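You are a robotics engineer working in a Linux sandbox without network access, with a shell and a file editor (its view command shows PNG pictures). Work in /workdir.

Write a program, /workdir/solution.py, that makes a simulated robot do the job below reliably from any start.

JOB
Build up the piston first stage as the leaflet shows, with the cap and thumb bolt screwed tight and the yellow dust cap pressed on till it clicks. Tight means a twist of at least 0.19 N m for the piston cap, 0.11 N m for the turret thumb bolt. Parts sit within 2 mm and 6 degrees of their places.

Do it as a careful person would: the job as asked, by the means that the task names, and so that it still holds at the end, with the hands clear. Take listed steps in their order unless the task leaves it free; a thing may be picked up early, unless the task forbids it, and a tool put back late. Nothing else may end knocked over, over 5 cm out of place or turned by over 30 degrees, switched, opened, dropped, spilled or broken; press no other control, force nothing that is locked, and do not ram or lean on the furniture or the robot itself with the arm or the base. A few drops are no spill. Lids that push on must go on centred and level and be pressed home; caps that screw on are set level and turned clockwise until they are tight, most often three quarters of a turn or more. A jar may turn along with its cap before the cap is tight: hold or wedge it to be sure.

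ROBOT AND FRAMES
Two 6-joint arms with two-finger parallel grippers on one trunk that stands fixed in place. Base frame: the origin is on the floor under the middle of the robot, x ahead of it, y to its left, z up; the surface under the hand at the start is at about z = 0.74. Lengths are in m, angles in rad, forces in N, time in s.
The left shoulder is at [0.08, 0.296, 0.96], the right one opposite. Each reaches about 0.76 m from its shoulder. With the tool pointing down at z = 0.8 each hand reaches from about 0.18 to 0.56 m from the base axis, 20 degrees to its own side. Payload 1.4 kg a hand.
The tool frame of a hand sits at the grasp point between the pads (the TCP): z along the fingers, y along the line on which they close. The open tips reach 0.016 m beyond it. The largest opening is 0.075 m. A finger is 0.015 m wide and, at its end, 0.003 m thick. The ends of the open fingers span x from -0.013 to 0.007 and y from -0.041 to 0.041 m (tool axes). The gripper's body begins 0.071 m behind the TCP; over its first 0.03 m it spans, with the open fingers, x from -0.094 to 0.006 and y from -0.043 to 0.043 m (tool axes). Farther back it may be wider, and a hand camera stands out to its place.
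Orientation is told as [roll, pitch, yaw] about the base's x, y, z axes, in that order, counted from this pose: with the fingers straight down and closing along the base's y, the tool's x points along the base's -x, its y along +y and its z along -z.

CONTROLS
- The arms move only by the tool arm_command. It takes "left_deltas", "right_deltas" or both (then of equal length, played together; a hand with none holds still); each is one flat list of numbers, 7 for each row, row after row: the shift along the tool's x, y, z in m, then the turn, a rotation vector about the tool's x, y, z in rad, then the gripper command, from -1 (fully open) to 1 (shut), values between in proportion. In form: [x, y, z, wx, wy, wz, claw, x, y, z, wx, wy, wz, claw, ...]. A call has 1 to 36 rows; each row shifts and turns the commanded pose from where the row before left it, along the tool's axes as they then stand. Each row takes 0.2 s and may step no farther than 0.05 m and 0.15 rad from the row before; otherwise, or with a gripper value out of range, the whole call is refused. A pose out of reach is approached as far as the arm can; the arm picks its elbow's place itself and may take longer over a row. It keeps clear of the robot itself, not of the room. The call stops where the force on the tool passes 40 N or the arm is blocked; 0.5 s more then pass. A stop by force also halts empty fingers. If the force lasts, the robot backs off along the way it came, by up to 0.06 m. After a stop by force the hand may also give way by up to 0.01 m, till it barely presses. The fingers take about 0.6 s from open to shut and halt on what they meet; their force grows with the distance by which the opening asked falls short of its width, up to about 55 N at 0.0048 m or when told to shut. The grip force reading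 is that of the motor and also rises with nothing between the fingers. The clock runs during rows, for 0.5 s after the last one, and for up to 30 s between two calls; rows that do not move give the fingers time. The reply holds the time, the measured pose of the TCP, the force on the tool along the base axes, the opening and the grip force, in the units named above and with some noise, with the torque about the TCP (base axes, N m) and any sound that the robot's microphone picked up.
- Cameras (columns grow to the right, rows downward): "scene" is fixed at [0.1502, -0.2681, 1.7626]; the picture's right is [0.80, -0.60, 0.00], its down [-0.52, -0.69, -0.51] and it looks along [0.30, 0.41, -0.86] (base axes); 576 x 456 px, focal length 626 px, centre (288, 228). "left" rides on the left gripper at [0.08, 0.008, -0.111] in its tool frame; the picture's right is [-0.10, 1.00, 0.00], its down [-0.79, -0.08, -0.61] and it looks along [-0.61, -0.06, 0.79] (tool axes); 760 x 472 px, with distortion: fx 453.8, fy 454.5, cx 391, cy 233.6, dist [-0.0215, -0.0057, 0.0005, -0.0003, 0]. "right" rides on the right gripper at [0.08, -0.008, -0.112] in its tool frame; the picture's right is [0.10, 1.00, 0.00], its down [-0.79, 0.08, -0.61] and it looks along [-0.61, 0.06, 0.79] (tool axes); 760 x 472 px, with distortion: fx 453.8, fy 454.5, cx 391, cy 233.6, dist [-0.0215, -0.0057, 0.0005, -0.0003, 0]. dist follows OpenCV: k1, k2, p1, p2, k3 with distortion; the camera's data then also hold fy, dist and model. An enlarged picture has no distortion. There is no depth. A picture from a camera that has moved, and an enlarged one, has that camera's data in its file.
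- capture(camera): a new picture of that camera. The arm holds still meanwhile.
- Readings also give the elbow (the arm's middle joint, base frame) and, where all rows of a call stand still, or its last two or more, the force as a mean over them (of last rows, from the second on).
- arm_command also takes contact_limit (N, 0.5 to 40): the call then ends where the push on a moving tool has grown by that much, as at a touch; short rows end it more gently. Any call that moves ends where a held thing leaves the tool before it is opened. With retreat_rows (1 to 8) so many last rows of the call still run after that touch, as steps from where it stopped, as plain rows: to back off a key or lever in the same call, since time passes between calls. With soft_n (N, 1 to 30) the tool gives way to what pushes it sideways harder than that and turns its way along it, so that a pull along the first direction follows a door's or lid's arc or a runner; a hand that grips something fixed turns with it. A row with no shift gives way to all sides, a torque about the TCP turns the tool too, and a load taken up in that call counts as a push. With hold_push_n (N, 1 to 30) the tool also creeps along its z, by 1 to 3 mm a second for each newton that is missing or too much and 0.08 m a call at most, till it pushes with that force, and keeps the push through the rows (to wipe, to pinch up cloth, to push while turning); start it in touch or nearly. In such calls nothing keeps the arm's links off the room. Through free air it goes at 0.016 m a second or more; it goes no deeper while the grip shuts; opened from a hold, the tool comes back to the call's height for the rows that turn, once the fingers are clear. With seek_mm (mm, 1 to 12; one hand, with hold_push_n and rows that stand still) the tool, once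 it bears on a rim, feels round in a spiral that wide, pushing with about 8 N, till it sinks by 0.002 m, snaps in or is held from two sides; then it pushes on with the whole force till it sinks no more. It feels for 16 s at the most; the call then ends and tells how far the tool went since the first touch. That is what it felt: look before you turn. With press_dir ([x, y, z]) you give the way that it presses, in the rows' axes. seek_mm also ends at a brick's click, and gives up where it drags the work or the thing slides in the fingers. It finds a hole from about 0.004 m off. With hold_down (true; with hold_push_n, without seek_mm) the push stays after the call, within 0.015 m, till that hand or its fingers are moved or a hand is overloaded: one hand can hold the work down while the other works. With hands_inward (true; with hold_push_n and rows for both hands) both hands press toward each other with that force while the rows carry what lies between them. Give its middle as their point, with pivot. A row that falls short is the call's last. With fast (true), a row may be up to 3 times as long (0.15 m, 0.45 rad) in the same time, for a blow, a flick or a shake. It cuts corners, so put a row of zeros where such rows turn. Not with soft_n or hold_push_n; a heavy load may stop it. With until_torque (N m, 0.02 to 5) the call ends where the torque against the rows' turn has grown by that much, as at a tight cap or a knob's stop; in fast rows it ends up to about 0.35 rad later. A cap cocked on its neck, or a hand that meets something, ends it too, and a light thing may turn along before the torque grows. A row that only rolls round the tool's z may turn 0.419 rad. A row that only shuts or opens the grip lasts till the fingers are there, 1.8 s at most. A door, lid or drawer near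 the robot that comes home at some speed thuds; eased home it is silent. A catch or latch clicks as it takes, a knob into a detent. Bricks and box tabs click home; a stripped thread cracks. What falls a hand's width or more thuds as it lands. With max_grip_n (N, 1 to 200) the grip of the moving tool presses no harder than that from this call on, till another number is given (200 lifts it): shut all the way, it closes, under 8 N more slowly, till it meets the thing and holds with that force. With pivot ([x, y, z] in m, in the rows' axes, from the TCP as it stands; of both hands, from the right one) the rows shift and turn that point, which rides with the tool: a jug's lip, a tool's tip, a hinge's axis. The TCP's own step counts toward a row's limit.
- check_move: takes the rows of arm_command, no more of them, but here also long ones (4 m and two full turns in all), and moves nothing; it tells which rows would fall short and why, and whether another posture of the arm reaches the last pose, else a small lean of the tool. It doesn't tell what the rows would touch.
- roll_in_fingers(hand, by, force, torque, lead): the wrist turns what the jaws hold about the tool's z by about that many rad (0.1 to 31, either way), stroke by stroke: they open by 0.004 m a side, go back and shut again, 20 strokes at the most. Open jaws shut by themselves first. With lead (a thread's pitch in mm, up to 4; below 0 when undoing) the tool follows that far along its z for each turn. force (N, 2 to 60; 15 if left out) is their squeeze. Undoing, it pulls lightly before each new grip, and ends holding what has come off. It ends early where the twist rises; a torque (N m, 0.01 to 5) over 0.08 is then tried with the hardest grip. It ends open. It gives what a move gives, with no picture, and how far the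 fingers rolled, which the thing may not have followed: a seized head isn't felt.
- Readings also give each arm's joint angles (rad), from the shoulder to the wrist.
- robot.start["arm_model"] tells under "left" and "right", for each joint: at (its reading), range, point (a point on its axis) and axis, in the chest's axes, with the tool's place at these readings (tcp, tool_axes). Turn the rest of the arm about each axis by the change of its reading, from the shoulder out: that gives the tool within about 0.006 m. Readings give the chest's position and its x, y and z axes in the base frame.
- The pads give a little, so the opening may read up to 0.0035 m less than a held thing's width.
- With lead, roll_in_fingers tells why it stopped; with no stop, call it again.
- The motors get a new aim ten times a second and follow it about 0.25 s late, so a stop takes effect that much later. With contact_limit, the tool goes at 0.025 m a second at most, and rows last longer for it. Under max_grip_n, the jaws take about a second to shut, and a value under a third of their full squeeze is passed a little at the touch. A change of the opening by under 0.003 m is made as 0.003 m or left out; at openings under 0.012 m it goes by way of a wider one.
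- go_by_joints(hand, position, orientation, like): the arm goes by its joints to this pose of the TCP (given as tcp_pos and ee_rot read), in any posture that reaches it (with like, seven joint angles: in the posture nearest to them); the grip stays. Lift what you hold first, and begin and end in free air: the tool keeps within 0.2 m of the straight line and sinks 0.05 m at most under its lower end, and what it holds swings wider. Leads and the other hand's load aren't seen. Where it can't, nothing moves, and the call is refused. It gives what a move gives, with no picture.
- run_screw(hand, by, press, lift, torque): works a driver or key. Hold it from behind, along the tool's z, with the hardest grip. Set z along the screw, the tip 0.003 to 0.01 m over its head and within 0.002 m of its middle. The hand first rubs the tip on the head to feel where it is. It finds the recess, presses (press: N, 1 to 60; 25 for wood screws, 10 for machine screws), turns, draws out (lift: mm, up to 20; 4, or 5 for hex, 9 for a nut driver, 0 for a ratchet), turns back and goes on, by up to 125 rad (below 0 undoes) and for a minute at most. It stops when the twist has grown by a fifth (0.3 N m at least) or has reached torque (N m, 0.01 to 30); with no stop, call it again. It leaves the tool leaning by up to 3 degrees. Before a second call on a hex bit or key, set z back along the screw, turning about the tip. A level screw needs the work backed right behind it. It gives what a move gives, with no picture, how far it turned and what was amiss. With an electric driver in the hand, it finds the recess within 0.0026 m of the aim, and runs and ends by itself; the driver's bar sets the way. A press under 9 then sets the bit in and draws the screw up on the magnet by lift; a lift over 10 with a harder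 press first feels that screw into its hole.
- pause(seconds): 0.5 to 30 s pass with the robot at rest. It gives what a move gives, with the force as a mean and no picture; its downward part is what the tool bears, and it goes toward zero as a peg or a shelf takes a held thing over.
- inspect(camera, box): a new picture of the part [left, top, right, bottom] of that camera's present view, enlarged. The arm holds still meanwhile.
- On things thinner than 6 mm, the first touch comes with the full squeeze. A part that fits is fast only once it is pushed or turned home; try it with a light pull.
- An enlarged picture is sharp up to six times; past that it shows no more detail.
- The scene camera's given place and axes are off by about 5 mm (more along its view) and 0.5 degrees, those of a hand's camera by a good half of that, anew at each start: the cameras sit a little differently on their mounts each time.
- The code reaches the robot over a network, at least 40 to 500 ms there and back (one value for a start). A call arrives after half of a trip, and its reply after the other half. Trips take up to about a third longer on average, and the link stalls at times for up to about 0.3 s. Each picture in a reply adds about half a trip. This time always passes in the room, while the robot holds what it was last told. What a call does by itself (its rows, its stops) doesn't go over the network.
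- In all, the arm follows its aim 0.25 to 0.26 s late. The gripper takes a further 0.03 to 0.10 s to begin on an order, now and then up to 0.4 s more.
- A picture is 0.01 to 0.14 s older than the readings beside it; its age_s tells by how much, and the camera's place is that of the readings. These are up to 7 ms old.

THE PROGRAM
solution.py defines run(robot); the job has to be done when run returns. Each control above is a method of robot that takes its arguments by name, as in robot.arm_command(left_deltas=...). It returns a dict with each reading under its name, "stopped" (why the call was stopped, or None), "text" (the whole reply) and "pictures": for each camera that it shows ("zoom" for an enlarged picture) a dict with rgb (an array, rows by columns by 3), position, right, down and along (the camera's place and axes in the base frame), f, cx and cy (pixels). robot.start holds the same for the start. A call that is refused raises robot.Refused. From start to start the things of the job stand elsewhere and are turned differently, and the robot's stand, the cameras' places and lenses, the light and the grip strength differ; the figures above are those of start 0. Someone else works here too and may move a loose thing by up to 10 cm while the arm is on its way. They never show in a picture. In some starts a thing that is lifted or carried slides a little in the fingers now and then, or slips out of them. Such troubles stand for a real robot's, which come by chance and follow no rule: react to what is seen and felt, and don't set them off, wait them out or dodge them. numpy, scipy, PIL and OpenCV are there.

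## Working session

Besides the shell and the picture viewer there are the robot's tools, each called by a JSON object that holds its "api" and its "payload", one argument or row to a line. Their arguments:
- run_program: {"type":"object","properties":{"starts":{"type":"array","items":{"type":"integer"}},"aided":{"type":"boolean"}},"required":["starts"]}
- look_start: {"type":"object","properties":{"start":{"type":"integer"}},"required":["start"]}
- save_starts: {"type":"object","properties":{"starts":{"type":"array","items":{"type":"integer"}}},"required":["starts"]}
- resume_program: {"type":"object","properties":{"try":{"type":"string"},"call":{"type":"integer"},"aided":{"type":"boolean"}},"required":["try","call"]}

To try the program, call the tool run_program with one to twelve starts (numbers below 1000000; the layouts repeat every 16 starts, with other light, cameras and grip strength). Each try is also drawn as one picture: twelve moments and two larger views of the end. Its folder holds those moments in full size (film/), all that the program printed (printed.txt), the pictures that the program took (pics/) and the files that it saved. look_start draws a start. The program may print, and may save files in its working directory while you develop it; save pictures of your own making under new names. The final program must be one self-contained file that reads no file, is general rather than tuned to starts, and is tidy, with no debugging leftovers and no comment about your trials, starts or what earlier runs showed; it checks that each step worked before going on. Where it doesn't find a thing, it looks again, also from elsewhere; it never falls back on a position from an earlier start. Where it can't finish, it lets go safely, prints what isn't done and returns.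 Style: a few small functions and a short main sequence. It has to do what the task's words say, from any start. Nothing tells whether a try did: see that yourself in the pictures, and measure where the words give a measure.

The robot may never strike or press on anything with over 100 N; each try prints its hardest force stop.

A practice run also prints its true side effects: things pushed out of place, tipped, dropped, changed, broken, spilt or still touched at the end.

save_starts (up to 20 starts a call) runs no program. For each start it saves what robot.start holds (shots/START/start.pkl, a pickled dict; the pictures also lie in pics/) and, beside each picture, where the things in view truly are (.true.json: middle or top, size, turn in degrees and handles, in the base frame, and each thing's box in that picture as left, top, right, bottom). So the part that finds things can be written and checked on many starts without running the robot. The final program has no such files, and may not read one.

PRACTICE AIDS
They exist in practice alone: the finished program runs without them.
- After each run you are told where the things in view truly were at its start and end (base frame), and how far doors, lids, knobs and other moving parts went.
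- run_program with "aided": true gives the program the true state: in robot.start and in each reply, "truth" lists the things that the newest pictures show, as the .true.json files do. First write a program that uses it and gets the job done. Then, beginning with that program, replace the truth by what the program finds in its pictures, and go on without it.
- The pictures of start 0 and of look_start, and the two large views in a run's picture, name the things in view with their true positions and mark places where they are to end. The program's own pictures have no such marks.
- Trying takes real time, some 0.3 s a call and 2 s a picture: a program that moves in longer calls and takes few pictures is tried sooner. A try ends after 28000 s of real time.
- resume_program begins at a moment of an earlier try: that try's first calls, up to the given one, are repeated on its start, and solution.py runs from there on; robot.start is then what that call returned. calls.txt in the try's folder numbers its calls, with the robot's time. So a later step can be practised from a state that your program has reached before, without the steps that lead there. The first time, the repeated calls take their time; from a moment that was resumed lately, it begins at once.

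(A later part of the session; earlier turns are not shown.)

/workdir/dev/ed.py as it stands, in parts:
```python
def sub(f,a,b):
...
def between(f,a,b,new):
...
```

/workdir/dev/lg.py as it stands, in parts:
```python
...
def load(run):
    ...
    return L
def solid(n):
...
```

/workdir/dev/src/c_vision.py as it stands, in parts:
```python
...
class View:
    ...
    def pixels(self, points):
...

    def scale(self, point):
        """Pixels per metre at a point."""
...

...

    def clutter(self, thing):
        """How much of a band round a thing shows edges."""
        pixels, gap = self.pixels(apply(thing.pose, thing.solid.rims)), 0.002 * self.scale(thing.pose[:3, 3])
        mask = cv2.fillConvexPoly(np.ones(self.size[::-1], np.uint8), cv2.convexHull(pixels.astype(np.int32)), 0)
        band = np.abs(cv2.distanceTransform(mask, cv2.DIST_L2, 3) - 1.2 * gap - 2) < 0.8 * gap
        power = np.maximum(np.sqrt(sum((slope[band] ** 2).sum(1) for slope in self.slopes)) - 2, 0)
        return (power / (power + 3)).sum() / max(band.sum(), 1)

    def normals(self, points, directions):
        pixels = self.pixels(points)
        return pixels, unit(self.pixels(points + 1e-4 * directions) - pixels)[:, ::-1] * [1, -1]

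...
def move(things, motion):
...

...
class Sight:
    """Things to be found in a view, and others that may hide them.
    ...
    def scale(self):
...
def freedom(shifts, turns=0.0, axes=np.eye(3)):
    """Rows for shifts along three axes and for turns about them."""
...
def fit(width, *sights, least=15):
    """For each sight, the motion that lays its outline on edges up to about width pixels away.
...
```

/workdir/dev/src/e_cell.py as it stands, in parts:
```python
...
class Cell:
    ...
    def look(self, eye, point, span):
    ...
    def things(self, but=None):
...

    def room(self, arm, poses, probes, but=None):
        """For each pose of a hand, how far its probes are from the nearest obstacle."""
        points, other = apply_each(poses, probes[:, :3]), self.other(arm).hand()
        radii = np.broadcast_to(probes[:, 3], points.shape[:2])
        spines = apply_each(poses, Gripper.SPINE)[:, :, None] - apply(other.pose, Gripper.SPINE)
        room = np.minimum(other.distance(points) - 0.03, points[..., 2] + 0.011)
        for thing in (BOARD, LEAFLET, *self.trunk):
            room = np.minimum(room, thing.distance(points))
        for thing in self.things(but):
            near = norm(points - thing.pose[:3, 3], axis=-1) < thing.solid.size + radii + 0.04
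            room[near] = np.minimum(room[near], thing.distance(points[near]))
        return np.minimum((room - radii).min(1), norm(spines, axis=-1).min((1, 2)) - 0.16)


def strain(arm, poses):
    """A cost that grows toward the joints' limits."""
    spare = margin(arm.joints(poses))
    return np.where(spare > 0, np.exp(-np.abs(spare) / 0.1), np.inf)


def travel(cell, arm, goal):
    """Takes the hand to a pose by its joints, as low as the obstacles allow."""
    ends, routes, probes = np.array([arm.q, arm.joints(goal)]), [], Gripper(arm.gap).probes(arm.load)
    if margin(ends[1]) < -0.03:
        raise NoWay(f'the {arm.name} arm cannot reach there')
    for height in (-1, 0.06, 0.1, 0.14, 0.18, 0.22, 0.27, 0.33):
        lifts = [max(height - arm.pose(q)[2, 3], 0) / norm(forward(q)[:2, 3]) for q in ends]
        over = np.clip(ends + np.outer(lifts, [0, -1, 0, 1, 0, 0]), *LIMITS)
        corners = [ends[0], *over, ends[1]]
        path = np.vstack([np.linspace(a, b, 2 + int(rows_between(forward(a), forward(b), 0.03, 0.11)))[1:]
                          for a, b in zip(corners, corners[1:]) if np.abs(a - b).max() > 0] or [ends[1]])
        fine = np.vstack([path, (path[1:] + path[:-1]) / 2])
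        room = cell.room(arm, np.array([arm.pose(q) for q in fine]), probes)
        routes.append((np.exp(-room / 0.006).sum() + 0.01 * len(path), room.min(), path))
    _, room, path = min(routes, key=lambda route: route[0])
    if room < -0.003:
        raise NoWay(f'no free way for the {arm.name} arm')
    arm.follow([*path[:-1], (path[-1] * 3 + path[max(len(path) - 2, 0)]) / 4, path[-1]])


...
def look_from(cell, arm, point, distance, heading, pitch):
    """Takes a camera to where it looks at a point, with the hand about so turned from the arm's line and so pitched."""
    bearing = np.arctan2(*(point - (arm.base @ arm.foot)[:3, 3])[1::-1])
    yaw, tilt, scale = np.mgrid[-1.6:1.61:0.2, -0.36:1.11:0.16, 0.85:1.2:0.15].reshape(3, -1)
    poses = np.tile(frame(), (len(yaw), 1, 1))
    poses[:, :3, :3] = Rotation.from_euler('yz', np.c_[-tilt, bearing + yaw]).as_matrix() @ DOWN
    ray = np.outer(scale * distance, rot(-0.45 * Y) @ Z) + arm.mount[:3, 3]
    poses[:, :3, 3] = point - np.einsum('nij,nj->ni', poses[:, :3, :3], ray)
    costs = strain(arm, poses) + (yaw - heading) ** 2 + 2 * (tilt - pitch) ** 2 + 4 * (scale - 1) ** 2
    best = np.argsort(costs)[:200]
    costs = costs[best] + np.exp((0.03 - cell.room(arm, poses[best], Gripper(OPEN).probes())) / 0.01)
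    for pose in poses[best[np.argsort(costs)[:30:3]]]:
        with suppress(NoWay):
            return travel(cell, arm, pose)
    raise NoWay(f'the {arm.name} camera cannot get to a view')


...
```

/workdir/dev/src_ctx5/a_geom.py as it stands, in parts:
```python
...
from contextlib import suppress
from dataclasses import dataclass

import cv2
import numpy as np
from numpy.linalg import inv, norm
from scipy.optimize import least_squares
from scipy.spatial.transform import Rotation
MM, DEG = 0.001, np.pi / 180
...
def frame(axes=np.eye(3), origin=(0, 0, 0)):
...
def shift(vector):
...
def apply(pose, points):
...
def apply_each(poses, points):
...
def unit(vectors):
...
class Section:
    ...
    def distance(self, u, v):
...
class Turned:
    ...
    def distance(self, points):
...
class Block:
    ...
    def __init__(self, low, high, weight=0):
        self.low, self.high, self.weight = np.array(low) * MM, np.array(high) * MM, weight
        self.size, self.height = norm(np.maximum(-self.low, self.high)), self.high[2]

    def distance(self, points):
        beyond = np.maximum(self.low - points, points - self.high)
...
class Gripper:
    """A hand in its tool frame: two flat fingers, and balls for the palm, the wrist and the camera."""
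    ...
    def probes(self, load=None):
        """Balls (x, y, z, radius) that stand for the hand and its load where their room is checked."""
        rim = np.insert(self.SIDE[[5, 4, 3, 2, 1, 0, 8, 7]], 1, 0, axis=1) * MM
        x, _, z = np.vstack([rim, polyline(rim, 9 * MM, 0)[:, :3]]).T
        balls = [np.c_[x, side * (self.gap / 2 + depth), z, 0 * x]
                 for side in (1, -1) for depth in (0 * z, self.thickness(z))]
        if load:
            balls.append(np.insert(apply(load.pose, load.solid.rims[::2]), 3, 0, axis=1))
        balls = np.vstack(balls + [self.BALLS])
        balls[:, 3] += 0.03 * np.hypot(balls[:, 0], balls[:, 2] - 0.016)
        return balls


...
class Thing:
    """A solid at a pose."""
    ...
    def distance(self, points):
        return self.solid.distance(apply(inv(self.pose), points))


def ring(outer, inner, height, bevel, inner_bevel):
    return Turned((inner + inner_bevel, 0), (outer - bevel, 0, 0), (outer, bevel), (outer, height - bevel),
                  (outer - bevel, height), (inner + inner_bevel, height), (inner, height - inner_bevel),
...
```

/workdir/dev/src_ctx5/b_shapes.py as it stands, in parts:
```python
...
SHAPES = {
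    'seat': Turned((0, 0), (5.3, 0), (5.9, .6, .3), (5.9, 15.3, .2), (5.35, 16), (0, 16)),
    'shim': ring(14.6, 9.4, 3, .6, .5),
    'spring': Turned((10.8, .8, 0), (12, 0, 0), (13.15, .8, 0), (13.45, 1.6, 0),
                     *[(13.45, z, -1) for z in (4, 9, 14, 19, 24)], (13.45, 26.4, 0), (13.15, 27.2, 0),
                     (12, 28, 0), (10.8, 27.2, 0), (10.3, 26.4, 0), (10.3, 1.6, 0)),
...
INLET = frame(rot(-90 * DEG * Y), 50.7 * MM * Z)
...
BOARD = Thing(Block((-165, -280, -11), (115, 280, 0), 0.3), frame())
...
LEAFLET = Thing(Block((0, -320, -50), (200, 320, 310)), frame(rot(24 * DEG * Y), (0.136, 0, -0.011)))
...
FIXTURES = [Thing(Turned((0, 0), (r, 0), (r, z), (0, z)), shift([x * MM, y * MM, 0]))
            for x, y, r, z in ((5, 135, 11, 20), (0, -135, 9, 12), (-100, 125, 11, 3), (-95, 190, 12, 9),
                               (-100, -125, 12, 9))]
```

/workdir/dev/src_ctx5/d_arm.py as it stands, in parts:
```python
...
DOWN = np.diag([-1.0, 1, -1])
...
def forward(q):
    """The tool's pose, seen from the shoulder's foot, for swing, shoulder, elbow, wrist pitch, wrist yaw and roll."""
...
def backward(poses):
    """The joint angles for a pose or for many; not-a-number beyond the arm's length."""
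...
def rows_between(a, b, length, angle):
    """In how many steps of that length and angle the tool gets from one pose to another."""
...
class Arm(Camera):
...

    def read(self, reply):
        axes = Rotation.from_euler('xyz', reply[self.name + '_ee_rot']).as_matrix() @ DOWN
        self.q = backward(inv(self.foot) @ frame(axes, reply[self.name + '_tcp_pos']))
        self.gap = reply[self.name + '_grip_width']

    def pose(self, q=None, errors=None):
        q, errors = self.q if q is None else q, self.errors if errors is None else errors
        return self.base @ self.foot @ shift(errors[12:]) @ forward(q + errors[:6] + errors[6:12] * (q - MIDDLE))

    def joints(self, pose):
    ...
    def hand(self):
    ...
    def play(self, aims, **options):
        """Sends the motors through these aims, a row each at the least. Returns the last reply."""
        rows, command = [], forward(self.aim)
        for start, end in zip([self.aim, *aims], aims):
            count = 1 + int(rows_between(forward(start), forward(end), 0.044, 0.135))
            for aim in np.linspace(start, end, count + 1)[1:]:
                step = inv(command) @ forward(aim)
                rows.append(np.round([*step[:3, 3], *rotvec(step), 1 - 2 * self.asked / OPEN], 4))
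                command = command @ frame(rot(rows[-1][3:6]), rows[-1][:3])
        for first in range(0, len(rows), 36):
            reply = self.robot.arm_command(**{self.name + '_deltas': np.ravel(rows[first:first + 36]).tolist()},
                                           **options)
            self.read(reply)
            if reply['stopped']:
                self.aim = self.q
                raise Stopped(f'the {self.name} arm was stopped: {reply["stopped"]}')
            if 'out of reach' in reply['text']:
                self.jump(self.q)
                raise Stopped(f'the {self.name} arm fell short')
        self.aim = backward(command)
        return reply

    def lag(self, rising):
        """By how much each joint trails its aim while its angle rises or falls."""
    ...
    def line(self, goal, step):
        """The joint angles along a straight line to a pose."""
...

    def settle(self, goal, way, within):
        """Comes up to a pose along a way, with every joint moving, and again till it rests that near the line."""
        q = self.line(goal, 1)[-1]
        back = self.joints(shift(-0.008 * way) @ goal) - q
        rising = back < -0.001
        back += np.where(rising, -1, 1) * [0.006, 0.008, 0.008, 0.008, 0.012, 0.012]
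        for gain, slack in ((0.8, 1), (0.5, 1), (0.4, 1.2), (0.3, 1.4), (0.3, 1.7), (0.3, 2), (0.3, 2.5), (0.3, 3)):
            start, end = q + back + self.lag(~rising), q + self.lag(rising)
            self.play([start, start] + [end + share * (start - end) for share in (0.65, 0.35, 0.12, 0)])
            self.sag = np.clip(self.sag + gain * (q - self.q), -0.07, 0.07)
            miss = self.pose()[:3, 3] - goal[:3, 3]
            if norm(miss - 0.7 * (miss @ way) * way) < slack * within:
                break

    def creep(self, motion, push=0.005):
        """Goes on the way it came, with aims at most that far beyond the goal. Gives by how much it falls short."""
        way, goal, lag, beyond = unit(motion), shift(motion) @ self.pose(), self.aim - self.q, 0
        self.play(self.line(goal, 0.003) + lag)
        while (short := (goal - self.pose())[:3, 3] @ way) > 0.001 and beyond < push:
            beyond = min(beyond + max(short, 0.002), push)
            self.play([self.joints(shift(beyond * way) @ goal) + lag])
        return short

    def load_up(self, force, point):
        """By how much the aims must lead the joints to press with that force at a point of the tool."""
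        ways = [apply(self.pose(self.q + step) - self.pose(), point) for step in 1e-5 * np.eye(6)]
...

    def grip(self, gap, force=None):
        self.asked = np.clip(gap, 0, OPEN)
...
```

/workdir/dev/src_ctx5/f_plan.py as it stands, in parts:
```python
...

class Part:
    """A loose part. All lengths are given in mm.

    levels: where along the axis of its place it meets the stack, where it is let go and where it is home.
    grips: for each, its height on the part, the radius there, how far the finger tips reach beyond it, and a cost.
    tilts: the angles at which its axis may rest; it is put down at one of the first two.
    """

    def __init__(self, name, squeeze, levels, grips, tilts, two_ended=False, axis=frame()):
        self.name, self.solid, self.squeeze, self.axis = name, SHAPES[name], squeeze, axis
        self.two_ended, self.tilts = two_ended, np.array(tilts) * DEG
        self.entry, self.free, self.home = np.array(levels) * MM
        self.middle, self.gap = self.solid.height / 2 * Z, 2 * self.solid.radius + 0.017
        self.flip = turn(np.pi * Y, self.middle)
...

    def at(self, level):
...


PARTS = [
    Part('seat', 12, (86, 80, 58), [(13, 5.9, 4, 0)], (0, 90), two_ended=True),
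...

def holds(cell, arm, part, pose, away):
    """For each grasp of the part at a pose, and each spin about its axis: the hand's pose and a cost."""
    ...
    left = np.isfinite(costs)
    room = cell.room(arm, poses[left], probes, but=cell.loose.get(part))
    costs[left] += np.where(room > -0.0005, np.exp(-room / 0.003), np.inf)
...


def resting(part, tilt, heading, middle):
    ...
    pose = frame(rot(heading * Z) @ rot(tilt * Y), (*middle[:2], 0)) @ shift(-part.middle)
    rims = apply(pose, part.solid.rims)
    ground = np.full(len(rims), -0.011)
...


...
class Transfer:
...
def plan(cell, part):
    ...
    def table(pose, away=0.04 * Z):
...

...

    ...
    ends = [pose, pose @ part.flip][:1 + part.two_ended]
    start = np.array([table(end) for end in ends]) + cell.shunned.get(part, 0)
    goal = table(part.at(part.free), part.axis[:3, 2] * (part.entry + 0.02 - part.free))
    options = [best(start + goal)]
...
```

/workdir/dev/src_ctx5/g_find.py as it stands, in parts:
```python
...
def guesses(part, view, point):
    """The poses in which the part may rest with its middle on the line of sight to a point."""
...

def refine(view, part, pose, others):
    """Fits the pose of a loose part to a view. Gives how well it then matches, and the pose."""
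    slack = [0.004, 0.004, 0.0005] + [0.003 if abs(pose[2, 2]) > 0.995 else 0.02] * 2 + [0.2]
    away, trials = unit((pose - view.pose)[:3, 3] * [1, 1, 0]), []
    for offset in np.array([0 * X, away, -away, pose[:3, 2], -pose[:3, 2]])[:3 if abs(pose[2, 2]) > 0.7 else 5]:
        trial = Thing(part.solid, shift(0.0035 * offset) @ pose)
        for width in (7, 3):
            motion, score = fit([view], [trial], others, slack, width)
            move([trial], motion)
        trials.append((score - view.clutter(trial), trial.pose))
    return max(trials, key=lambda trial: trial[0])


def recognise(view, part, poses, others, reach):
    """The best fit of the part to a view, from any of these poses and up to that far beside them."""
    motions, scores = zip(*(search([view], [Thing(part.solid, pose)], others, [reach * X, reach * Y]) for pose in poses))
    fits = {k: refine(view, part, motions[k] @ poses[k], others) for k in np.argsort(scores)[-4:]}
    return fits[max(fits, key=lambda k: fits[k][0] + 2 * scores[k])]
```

```bash
cd /workdir/dev; python3 - <<'E'
from ed import *
# ---- vision: silhouettes
between('c_vision.py','    def clutter(self','    def normals(','''    def silhouette(self, points):
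        """The mask of the pixels that the hull of these points covers."""
        corners = cv2.convexHull(np.clip(self.pixels(points), -9999, 9999).astype(np.int32))
        return cv2.fillConvexPoly(np.zeros(self.size[::-1], np.uint8), corners, 1)

    def clutter(self, thing):
        """How much of a band round a thing shows edges."""
        gap, outside = 0.002 * self.scale(thing.pose[:3, 3]), 1 - self.silhouette(thing.rims())
        band = np.abs(cv2.distanceTransform(outside, cv2.DIST_L2, 3) - 1.2 * gap - 2) < 0.8 * gap
        power = np.maximum(np.sqrt(sum((slope[band] ** 2).sum(1) for slope in self.slopes)) - 2, 0)
        return (power / (power + 3)).sum() / max(band.sum(), 1)

''')
sub('a_geom.py','''        return self.solid.distance(apply(inv(self.pose), points))
''','''        return self.solid.distance(apply(inv(self.pose), points))

    def rims(self):
        return apply(self.pose, self.solid.rims)
''')
sub('a_geom.py','''        self.size, self.height = norm(np.maximum(-self.low, self.high)), self.high[2]
''','''        self.size, self.height = norm(np.maximum(-self.low, self.high)), self.high[2]
        self.rims = np.array(list(product(*zip(self.low, self.high))))
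''')
sub('a_geom.py','from dataclasses import dataclass\n','from dataclasses import dataclass\nfrom itertools import product\n')
sub('a_geom.py','apply(load.pose, load.solid.rims[::2])','load.rims()[::2]')
# ---- arm
between('d_arm.py','    def read(self','    def pose(self','''    def read(self, reply):
        axes = Rotation.from_euler('xyz', reply[self.name + '_ee_rot']).as_matrix() @ DOWN
        self.q = backward(inv(self.foot) @ frame(axes, reply[self.name + '_tcp_pos']))
        self.gap, self.twist = reply[self.name + '_grip_width'], reply[self.name + '_wrist_torque'][2]

''')
sub('d_arm.py','''            count = 1 + int(rows_between(forward(start), forward(end), 0.044, 0.135))
''','''            poses = [forward(q) for q in np.linspace(start, end, 5)]
            count = 1 + int(4 * max(rows_between(a, b, 0.045, 0.14) for a, b in zip(poses, poses[1:])))
''')
between('d_arm.py','    def settle(','    def creep(','''    def settle(self, goal, way, within):
        """Comes up to a pose along a way, with every joint moving, and again if it rests farther beside the line."""
        q = self.line(goal, 1)[-1]
        back = self.joints(shift(-0.008 * way) @ goal) - q
        rising = back < -0.001
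        back += np.where(rising, -1, 1) * [0.006, 0.008, 0.008, 0.008, 0.012, 0.012]
        for gain, slack in ((0.4, 1), (0.3, 1), (0.25, 1.3), (0.2, 1.6), (0.2, 2), (0.2, 3)):
            start, end = q + back + self.lag(~rising), q + self.lag(rising)
            self.play([start, start] + [end + share * (start - end) for share in (0.65, 0.35, 0.12, 0)])
            self.sag = np.clip(self.sag + gain * (q - self.q), -0.07, 0.07)
            miss = self.pose()[:3, 3] - goal[:3, 3]
            if norm(miss - 0.8 * (miss @ way) * way) < slack * within:
                break

''')
between('d_arm.py','    def load_up(','    def grip(','')
# ---- cell
between('e_cell.py','    def room(self','def strain(','''    def room(self, poses, probes, but=None):
        """For each pose of a hand, how far its probes are from the nearest obstacle."""
        points = apply_each(poses, probes[:, :3])
        radii, room = np.broadcast_to(probes[:, 3], points.shape[:2]), points[..., 2] + 0.011
        for thing in (BOARD, LEAFLET, *self.trunk):
            room = np.minimum(room, thing.distance(points))
        for thing in self.things(but):
            near = norm(points - thing.pose[:3, 3], axis=-1) < thing.solid.size + radii + 0.04
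            room[near] = np.minimum(room[near], thing.distance(points[near]))
        return (room - radii).min(1)

    def elbow_room(self, arm, poses, probes):
        """The same, with the other hand as one of the obstacles."""
        other = self.other(arm).hand()
        spines = apply_each(poses, Gripper.SPINE)[:, :, None] - apply(other.pose, Gripper.SPINE)
        return np.min([self.room(poses, probes), norm(spines, axis=-1).min((1, 2)) - 0.16,
                       (other.distance(apply_each(poses, probes[:, :3])) - probes[:, 3]).min(1) - 0.03], axis=0)


''')
sub('e_cell.py','cell.room(arm, np.array(','cell.elbow_room(arm, np.array(')
sub('e_cell.py','cell.room(arm, poses[best]','cell.elbow_room(arm, poses[best]')
sub('f_plan.py','cell.room(arm, poses[left]','cell.room(poses[left]')
sub('i_fasten.py','cell.room(arm, poses','cell.room(poses')
# ---- parts
between('f_plan.py','class Part:','        self.two_ended,','''class Part:
    """A loose part. All lengths are given in mm.

    levels: where along the axis of its place it first meets the stack, where it enters its fit, where it is let go
    and where it is home.
    grips: for each, its height on the part, the radius there, how far the finger tips reach beyond it, and a cost.
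    tilts: the angles at which its axis may rest; it is put down at one of the first two.
    hue: its colour, on a scale of 180, or None if it is white, black or bare steel.
    """

    def __init__(self, name, levels, grips, tilts, hue=None, squeeze=30, two_ended=False, axis=frame()):
        self.name, self.solid, self.hue, self.squeeze, self.axis = name, SHAPES[name], hue, squeeze, axis
''')
sub('f_plan.py','self.entry, self.free, self.home =','self.clear, self.entry, self.free, self.home =')
between('f_plan.py','PARTS = [','def holds','''PARTS = SEAT, SHIM, SPRING, PISTON, CAP, WASHER, TURRET, BOLT, DUST = [
    Part('seat', (86, 86, 80, 58), [(13, 5.9, 4, 0)], (0, 90), two_ended=True),
    Part('shim', (86, 86, 82, 78), [(1.5, 14.55, 2.7, 0), (3, 14.55, 2.5, 1)], (0, 0, 25), hue=0, two_ended=True),
    Part('spring', (86, 86, 81.5, 81), [(18, 13.5, 7, 0)], (0, 90), two_ended=True),
    Part('piston', (109, 86, 75, 74), [(40, 16.45, 5, 0), (20, 5.9, 5, 0.3)], (0, 73, 180), hue=20),
    Part('cap', (119, 119, 78, 68.3), [(45, 21.4, 10, 0), (33, 21.4, 10, 0)], (0, 90), squeeze=45),
    Part('washer', (150.3, 150.3, 132, 125), [(1.5, 16.85, 2.7, 0), (3, 16.85, 2.5, 1)], (0, 0, 25), hue=110,
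         two_ended=True),
    Part('turret', (150.3, 150.3, 129.5, 128), [(13, 18.9, 6, 0)], (0, 90, 25)),
    Part('bolt', (150.3, 150.3, 144, 137.7), [(19.5, 12.55, 4, 0)], (0, 90, 51, 180)),
    Part('dust', (52.7, 52.7, 44, 38.8), [(13, 14.2, 5, 0)], (0, 90, 25, 180), hue=24, squeeze=20, axis=INLET),
]


''')
sub('f_plan.py',"start = np.array([table(end) for end in ends]) + cell.shunned.get(part, 0)","start = np.array([table(end) + 0.1 * (end[2, 2] < -0.5) for end in ends]) + cell.shunned.get(part, 0)")
sub('f_plan.py',"(part.entry + 0.02 - part.free)","(part.clear + 0.02 - part.free)")
sub('f_plan.py',"rims = apply(pose, part.solid.rims)","rims = Thing(part.solid, pose).rims()")
# ---- find
between('g_find.py','def refine(',None,'''def refine(view, part, pose, others):
    """Fits the pose of a loose part to a view. Gives how well it then matches, and the pose."""
    tilt = 0.003 if abs(pose[2, 2]) > 0.995 else 0.02
    slack, trials = freedom([0.004, 0.004, 0.0012], [tilt, tilt, 0.2]), []
    away = unit((pose - view.pose)[:3, 3] * [1, 1, 0])
    for offset in np.array([0 * X, away, -away, pose[:3, 2], -pose[:3, 2]])[:3 if abs(pose[2, 2]) > 0.7 else 5]:
        trial = Thing(part.solid, shift(0.0035 * offset) @ pose)
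        for width in (7, 3):
            (motion,), (score,) = fit(width, Sight(view, [trial], others, slack))
            move([trial], motion)
        sunk = -min(thing.distance(trial.rims()).min() for thing in (BOARD, *others))
        trials.append((score - view.clutter(trial) - 30 * max(sunk - 0.003, 0), trial.pose))
    return max(trials, key=lambda trial: trial[0])


def recognise(view, part, poses, others, reach):
    """The best fit of the part to a view, from any of these poses and up to that far beside them."""
    sights = (Sight(view, [Thing(part.solid, pose)], others, freedom([reach, reach, 0])) for pose in poses)
    motions, scores = zip(*map(search, sights))
    fits = {k: refine(view, part, motions[k] @ poses[k], others) for k in np.argsort(scores)[-4:]}
    return fits[max(fits, key=lambda k: fits[k][0] + 2 * scores[k])]


def disc(radius):
    return cv2.getStructuringElement(cv2.MORPH_ELLIPSE, (2 * radius + 1,) * 2)


class Overview:
    """A wide view, laid flat on the board in cells of 2 mm, and the cells in which something stands."""

    PLACES = np.stack(np.meshgrid(np.arange(-230, 150, 2), np.arange(-380, 480, 2), 0, indexing='ij'), -1)[:, :, 0] * MM

    def __init__(self, view):
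        self.view, self.where = view, view.pixels(self.PLACES).astype(np.float32)
        flat = self.flat(cv2.GaussianBlur(view.rgb, (0, 0), 0.9))
        self.hue, saturation, _ = np.moveaxis(cv2.cvtColor(flat, cv2.COLOR_RGB2HSV).astype(int), -1, 0)
        self.vivid = saturation > 120
        fingers = [apply(hand.pose, side) for hand in view.hands for probes in [hand.solid.probes()[:-9, :3]]
                   for side in np.array_split(probes, 2)]
        self.shown = cv2.erode(self.flat(np.ones(view.size[::-1], np.uint8)), disc(2)) & ~self.covered(fingers, 3)
        edges = 0
        for axis, run in enumerate(((1, 35), (35, 1))):
            slope = norm(np.gradient(16 * np.sqrt(flat + 8.0), axis=axis), axis=2) * self.shown
            lines = cv2.morphologyEx(cv2.dilate(slope, disc(1)), cv2.MORPH_OPEN, np.ones(run, np.uint8))
            edges = np.hypot(edges, np.maximum(slope - 1.5 * lines, 0))
        self.edges = edges > 5

    def flat(self, picture):
        return cv2.remap(picture, self.where, None, cv2.INTER_LINEAR)

    def covered(self, hulls, spare):
        """The cells behind the hulls of these sets of points, and so many round them."""
        mask = np.max([self.view.silhouette(points) for points in hulls], axis=0)
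        return cv2.dilate(self.flat(mask), disc(spare))

    def blobs(self, things):
        """For each cell, how deep (m) it lies within something that is none of these things."""
        known = self.covered([thing.rims() for thing in things], 3)
        known |= self.covered([thing.rims() for thing in FIXTURES], 2) & ~self.vivid
        mask = cv2.morphologyEx((self.edges | self.vivid) & self.shown & ~known, cv2.MORPH_CLOSE, disc(3))
        return cv2.distanceTransform(binary_fill_holes(mask).astype(np.uint8), cv2.DIST_L2, 3) * 0.002

    def may_be(self, part, point):
        """Whether the colours round a point suit the part."""
        near = norm(self.PLACES - point, axis=-1) < 0.014
        if part.hue is None:
            return self.vivid[near].mean() < 0.3
        return (self.vivid & (np.abs((self.hue - part.hue + 90) % 180 - 90) < 8))[near].mean() > 0.1


def look_over(cell, arm, missing, middle):
    """Looks closer at each unknown thing in the hand's view, and notes those that are missing parts."""
    overview, tried = Overview(cell.look(arm, middle, 1)), 0
    while missing:
        depth = overview.blobs([*cell.stack, *cell.loose.values()]) * (tried == 0)
        if depth.max() < 0.005:
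            break
        point = Overview.PLACES[np.unravel_index(depth.argmax(), depth.shape)]
        tried = tried + (norm(Overview.PLACES - point, axis=-1) < depth.max() + 0.012)
        parts = [part for part in missing if overview.may_be(part, point) and depth.max() > 0.25 * part.solid.radius]
        if parts:
            view = cell.look(arm, point, 0.06 + 2.5 * depth.max())
            fits = {part: recognise(view, part, guesses(part, view, point), cell.things(), 0.02) for part in parts}
            part = max(fits, key=lambda part: fits[part][0])
            if fits[part][0] > 0.2:
                cell.loose[part] = Thing(part.solid, fits[part][1])
                missing.remove(part)


''')
sub('a_geom.py','from scipy.optimize','from scipy.ndimage import binary_fill_holes\nfrom scipy.optimize')
sub('g_find.py',"from any of these poses and up to that far beside them.","from any of these poses and up to that far beside them.")
E
cat harness.py | grep -n "fit\|watch" 
```

```text
28:                 point=np.array(point), span=span, pic={k: x for k, x in SPY.last['pictures']['zoom'].items() if k != 'rgb'}, fits=[], mount=eye.mount, base=self.arms[0].base)
36:_fit = fit
37:def fit(views, things, others, *a):
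38:    m, sc = _fit(views, things, others, *a)
41:            v.rec['fits'].append(dict(cam=v.pose.copy(), things=[(_name(t.solid), m @ t.pose) for t in things], others=[(_name(t.solid), t.pose) for t in others], score=sc))
88:def _scores(k): return np.array([v['fits'][-1]['score'] for v in LOG['views'][-k:] if v['fits']])
89:traced('watch', lambda r, cell, arm, part, *a: (*_off(part, r), 'load', arm.load.pose[:3, 3] * 1000, 'sc', np.array([v['fits'][1]['score'] for v in LOG['views'][-2:]] + [LOG['views'][-1]['fits'][-1]['score']]), ''.join(v['eye'][0] for v in LOG['views'][-2:])))
94:    if hasattr(view, 'rec'): view.rec['fits'] = [f for f in view.rec['fits'] if f.get('final') or f['things'][0][0] not in PART] + [dict(cam=view.pose.copy(), things=[(part.name, r[1])], others=[(_name(t.solid), t.pose) for t in others], score=r[0], final=True)]
```

```bash
cd /workdir; wc -l dev/src/*.py; cat dev/build.sh
```

```text
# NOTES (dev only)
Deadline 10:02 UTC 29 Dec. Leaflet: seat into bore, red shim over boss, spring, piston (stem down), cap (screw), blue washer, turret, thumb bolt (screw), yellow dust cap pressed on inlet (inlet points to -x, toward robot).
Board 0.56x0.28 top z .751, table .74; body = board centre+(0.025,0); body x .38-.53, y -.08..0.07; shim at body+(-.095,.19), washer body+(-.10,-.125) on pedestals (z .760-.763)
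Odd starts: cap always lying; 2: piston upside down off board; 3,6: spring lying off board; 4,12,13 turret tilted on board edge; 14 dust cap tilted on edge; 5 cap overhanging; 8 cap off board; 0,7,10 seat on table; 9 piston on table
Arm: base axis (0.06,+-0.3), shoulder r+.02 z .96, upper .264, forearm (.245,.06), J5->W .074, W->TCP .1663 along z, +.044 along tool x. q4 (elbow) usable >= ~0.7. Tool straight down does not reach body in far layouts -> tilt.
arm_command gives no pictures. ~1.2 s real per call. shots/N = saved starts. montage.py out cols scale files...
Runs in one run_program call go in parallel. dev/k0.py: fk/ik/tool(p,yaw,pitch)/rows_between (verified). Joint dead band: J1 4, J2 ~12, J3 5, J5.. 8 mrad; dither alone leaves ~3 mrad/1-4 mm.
Start 10: left hand stayed 115 mm above command while next to the right hand (cause not shown; maybe self-collision avoidance + command reset).
  216 dev/src/a_geom.py
   37 dev/src/b_shapes.py
  186 dev/src/c_vision.py
  191 dev/src/d_arm.py
  139 dev/src/e_cell.py
  133 dev/src/f_plan.py
  105 dev/src/g_find.py
  143 dev/src/h_work.py
   31 dev/src/i_fasten.py
 1181 total
#!/bin/bash
# build.sh [experiment.py]: sources + harness (+ experiment); build.sh final: sources only
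cd /workdir
if [ "$1" = final ]; then cat dev/src/[a-y]_*.py > solution.py; else cat dev/src/[a-y]_*.py dev/harness.py $1 > solution.py; fi
python3 -m py_compile solution.py && wc -l solution.py; rm -rf __pycache__
```

```bash
cd /workdir; cat dev/src/a_geom.py dev/src/b_shapes.py
```

```text
"""Builds up the piston first stage: seat, shim, spring, piston, cap, washer, turret, thumb bolt, dust cap.

Poses are 4 x 4 matrices in the site frame: its origin lies on the job board under the body's axis, the inlet
points along -x. Things are found by fitting the outlines of their known shapes to the edges in a picture.
"""
from contextlib import suppress
from dataclasses import dataclass
from itertools import product

import cv2
import numpy as np
from numpy.linalg import inv, norm
from scipy.ndimage import binary_fill_holes
from scipy.optimize import least_squares
from scipy.spatial.transform import Rotation

MM, DEG = 0.001, np.pi / 180
X, Y, Z = np.eye(3)


class Trouble(Exception):
    """A step did not work."""


class NoWay(Trouble):
    """A move is not possible; nothing has moved."""


class Stopped(Trouble):
    """A move ended early."""


# ---------------------------------------------------------------- geometry

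def rot(vector):
    return cv2.Rodrigues(np.array(vector, float))[0]


def frame(axes=np.eye(3), origin=(0, 0, 0)):
    pose = np.eye(4)
    pose[:3, :3], pose[:3, 3] = axes, origin
    return pose


def shift(vector):
    return frame(origin=vector)


def turn(vector, about=(0, 0, 0)):
    return frame(rot(vector), about - rot(vector) @ about)


def rotvec(pose):
    return Rotation.from_matrix(pose[:3, :3]).as_rotvec()


def apply(pose, points):
    return points @ pose[:3, :3].T + pose[:3, 3]


def apply_each(poses, points):
    return np.einsum('nij,kj->nki', poses[:, :3, :3], points) + poses[:, None, :3, 3]


def unit(vectors):
    return vectors / (norm(vectors, axis=-1, keepdims=True) + 1e-12)


def swing(start, end):
    """The shortest turn that takes one direction into another."""
    axis = np.cross(start, end)
    return unit(axis) * np.arctan2(norm(axis), start @ end)


def polyline(corners, step, weight):
    """Outline points along a chain of corners: place, direction and weight of each."""
    rows = []
    for a, b in zip(corners, corners[1:]):
        count = max(1, int(norm(b - a) / step))
        share = (np.arange(count)[:, None] + 0.5) / count
        rows.append(np.c_[a + share * (b - a), np.tile([*unit(b - a), weight], (count, 1))])
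    return np.vstack(rows)


# ---------------------------------------------------------------- solids

class Section:
    """The signed distance to a polygon that is given in mm."""

    def __init__(self, corners, cell):
        corners = np.array(corners, float)
        self.cell, self.low, self.high = cell * MM, (corners.min(0) - 6) * MM, (corners.max(0) + 6) * MM
        filled = np.zeros(((self.high - self.low) / self.cell + 2).astype(int)[::-1], np.uint8)
        cv2.fillPoly(filled, [np.round((corners * MM - self.low) / self.cell).astype(np.int32)], 1)
        outer, inner = (cv2.distanceTransform(mask, cv2.DIST_L2, 5) for mask in (1 - filled, filled))
        self.grid = (outer - inner + filled) * self.cell

    def distance(self, u, v):
        near_u, near_v = np.clip(u, self.low[0], self.high[0]), np.clip(v, self.low[1], self.high[1])
        column, row = ((w - low) / self.cell + 0.5 for w, low in zip((near_u, near_v), self.low))
        return self.grid[row.astype(int), column.astype(int)] + np.hypot(u - near_u, v - near_v)


class Turned:
    """A solid of revolution. Its section runs anticlockwise as (radius, height, how plainly that rim shows).

    A weight below zero marks a rim that only stands for the grain of the surface, like the coils of a spring.
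    """

    def __init__(self, *corners):
        table = np.array([(*corner, 1)[:3] for corner in corners], float)
        self.corners, self.weights = table[:, :2] * MM, table[:, 2]
        (self.radius, self.height), self.size = self.corners.max(0), norm(self.corners, axis=1).max()
        self.rims = np.vstack([np.insert(self.corners, 1, 0, axis=1) @ rot(k * np.pi / 6 * Z) for k in range(12)])
        self.section = Section(np.c_[np.where(table[:, 0] > 0, table[:, 0], -3), table[:, 1]], 0.1)

    def distance(self, points):
        return self.section.distance(np.hypot(points[..., 0], points[..., 1]), points[..., 2])

    def outline(self, eye, step):
        rows, sides = [], np.roll(self.corners, -1, 0) - self.corners
        for k, ((r, z), (dr, dz)) in enumerate(zip(self.corners, sides)):
            if r == 0:
                continue
            angle = np.linspace(0, 2 * np.pi, max(10, int(2 * np.pi * r / step)), endpoint=False)
            c, s, zero = np.cos(angle), np.sin(angle), 0 * angle
            before, after = (b * (eye[0] * c + eye[1] * s - r) > a * (eye[2] - z) for a, b in sides[[k - 1, k]])
            convex = sides[k - 1, 0] * dz > sides[k - 1, 1] * dr
            weight = np.where(before & after, self.weights[k], (before != after) & convex)
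            rows.append(np.c_[r * c, r * s, z + zero, -s, c, zero, weight])
            grazing = (r + dr / dz * (eye[2] - z)) / np.hypot(*eye[:2]) if dz > 1.4 * MM else 1
            if abs(grazing) < 1:
                for a in np.arctan2(eye[1], eye[0]) + np.arccos(grazing) * np.array([1, -1]):
                    rows.append(polyline(np.array([[r, 0, z], [r + dr, 0, z + dz]]) @ rot(a * Z).T, step, 1))
        return np.vstack(rows)


class Block:
    """A box between two corners that are given in mm; its outline is the rim of its top."""

    def __init__(self, low, high, weight=0):
        self.low, self.high, self.weight = np.array(low) * MM, np.array(high) * MM, weight
        self.size, self.height = norm(np.maximum(-self.low, self.high)), self.high[2]
        self.rims = np.array(list(product(*zip(self.low, self.high))))

    def distance(self, points):
        beyond = np.maximum(self.low - points, points - self.high)
        return norm(np.maximum(beyond, 0), axis=-1) + np.minimum(beyond.max(-1), 0)

    def outline(self, eye, step):
        (x0, y0, _), (x1, y1, z) = self.low, self.high
        corners = np.array([[x0, y0, z], [x1, y0, z], [x1, y1, z], [x0, y1, z], [x0, y0, z]])
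        return polyline(corners, 2 * step, self.weight)


class Gripper:
    """A hand in its tool frame: two flat fingers, and balls for the palm, the wrist and the camera."""

    SIDE = np.array([(7, 16), (-4, 16), (-25, -15), (-38, -30), (-54, -39), (-94, -44), (-94, -58), (14, -58),
                     (8, -12)])
    SECTION = Section(SIDE, 0.5)
    EDGE = np.array([(-26.7, 0, -13.7), (-5.7, 0, 14.3), (5.8, 0, 14.6), (7, 2.3, 14), (8, 6.6, -14.2),
                     (10.5, 14.2, -39.4)]) * MM
    BALLS = np.array([(-68, 22, -85, 28), (-68, -22, -85, 28), (-16, 22, -85, 28), (-16, -22, -85, 28),
                      (-44, 0, -130, 40), (-44, 0, -180, 42), (-44, 0, -235, 45), (40, 0, -135, 18),
                      (91, 0, -125, 17)]) * MM
    SPINE = np.linspace([0, 0, 0], [-0.055, 0, -0.24], 7)

    def __init__(self, gap):
        self.gap = gap

    @staticmethod
    def thickness(z):
        return np.interp(z, [-58 * MM, -12 * MM, 16 * MM], [22 * MM, 7.5 * MM, 3 * MM])

    def distance(self, points):
        x, y, z = np.moveaxis(points, -1, 0)
        across = np.abs(y) - self.gap / 2
        fingers = np.maximum(self.SECTION.distance(x, z), np.maximum(-across, across - self.thickness(z)))
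        return np.min([fingers] + [norm(points - ball[:3], axis=-1) - ball[3] for ball in self.BALLS], axis=0)

    def outline(self, eye, step):
        return np.vstack([polyline((self.EDGE + self.gap / 2 * Y) * [1, side, 1], step, 1) for side in (1, -1)])

    def probes(self, load=None):
        """Balls (x, y, z, radius) that stand for the hand and its load where their room is checked."""
        rim = np.insert(self.SIDE[[5, 4, 3, 2, 1, 0, 8, 7]], 1, 0, axis=1) * MM
        x, _, z = np.vstack([rim, polyline(rim, 9 * MM, 0)[:, :3]]).T
        balls = [np.c_[x, side * (self.gap / 2 + depth), z, 0 * x]
                 for side in (1, -1) for depth in (0 * z, self.thickness(z))]
        if load:
            balls.append(np.insert(load.rims()[::2], 3, 0, axis=1))
        balls = np.vstack(balls + [self.BALLS])
        balls[:, 3] += 0.03 * np.hypot(balls[:, 0], balls[:, 2] - 0.016)
        return balls


@dataclass(eq=False)
class Thing:
    """A solid at a pose."""
    solid: object
    pose: np.ndarray

    def distance(self, points):
        return self.solid.distance(apply(inv(self.pose), points))

    def rims(self):
        return apply(self.pose, self.solid.rims)


def ring(outer, inner, height, bevel, inner_bevel):
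    return Turned((inner + inner_bevel, 0), (outer - bevel, 0, 0), (outer, bevel), (outer, height - bevel),
                  (outer - bevel, height), (inner + inner_bevel, height), (inner, height - inner_bevel),
                  (inner, inner_bevel))


# ---------------------------------------------------------------- the things of the job

SHAPES = {
    'seat': Turned((0, 0), (5.3, 0), (5.9, .6, .3), (5.9, 15.3, .2), (5.35, 16), (0, 16)),
    'shim': ring(14.55, 9.4, 3, .6, .5),
    'spring': Turned((10.8, .8, 0), (11.7, 0, 0), (13.1, .85, 0), (13.45, 1.6, 0),
                     *[(13.45, z, -1) for z in (4, 9, 14, 19, 24)], (13.45, 26.4, 0), (13.15, 27.2, 0),
                     (12, 28, 0), (10.8, 27.2, 0), (10.3, 26.4, 0), (10.3, 1.6, 0)),
    'piston': Turned((0, 0), (5.4, 0), (5.8, .4), (5.85, 30, .3), (8.5, 33), (8.5, 35.2), (16.1, 35.2, .5), (16.45, 35.5),
                     (16.45, 38.55), (16.45, 41.3), (16.45, 44), (15.55, 45), (2.85, 45), (2.85, 40, 0), (0, 40)),
    'cap': Turned((17.5, 0), (20, 0), (20.4, .2), (20.55, 16, 0), (21.5, 17.4, 0), (21.55, 49, 0), (20.4, 50.8, 0),
                  (20.4, 54.85), (18.3, 56.9, .5), (7.7, 57, .2), (7.75, 81.5), (7.05, 82), (4.5, 82), (4.5, 70, 0),
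                  (0, 70), (0, 51), (17, 51, 0), (17, .5, 0)),
    'washer': ring(16.85, 8.5, 3, .55, .45),
    'turret': ring(18.9, 8.4, 22, .65, .85),
    'bolt': Turned((0, 0), (2.9, 0, .3), (3.65, .85, .3), (3.7, 12.6, .3), (12.15, 12.6, .3), (12.5, 12.9, .3),
                   (12.55, 23.45, 0), (11.35, 25), (0, 25)),
    'dust': Turned((11.8, 0), (14.2, 0), (14.2, 15.5, .5), (14.2, 16.8), (14.2, 18.7), (12.9, 20), (0, 20), (0, 16),
                   (11.8, 16, 0)),
    'body': Turned((0, 19), (11, 19, 0), (11, 34.6, 0), (14, 34.6, 0), (20.45, 39.2), (20.45, 67.2), (20.05, 68.1),
                   (16.55, 69.3, .7), (16.6, 77.25), (16.05, 78), (8.95, 77.8, .3), (9, 84.95, .6), (8.2, 86, .7),
                   (7, 86), (6.45, 85), (6.45, 50, 0), (0, 50)),
    'inlet': Turned((0, 18), (8.6, 18, 0), (9.15, 25, 0), (15.65, 25, 0), (16.45, 27.5, 0), (16.65, 34.9, 0),
                    (15.55, 38.5, .7), (10.5, 39.35), (10.4, 50.35, 0), (9.25, 52.7, .5), (6.85, 52.7), (4.8, 52.25),
                    (0, 52.25)),
}
INLET = frame(rot(-90 * DEG * Y), 50.7 * MM * Z)
PLATE = Thing(Block((-49.6, -64.7, 0), (49.6, 64.7, 19.1), 0.5), frame())
BOARD = Thing(Block((-165, -280, -11), (115, 280, 0), 0.3), frame())
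TABLE = Thing(Block((-900, -900, -200), (900, 900, -11)), frame())
LEAFLET = Thing(Block((0, -320, -50), (200, 320, 310)), frame(rot(24 * DEG * Y), (0.136, 0, -0.011)))
BODY = [Thing(SHAPES['body'], frame()), Thing(SHAPES['inlet'], INLET), PLATE]
FIXTURES = [Thing(Turned((0, 0), (r, 0), (r, z), (0, z)), shift([x * MM, y * MM, 0]))
            for x, y, r, z in ((5, 135, 11, 20), (0, -135, 9, 12), (-100, 125, 11, 3), (-95, 190, 12, 9),
                               (-100, -125, 12, 9))]
```

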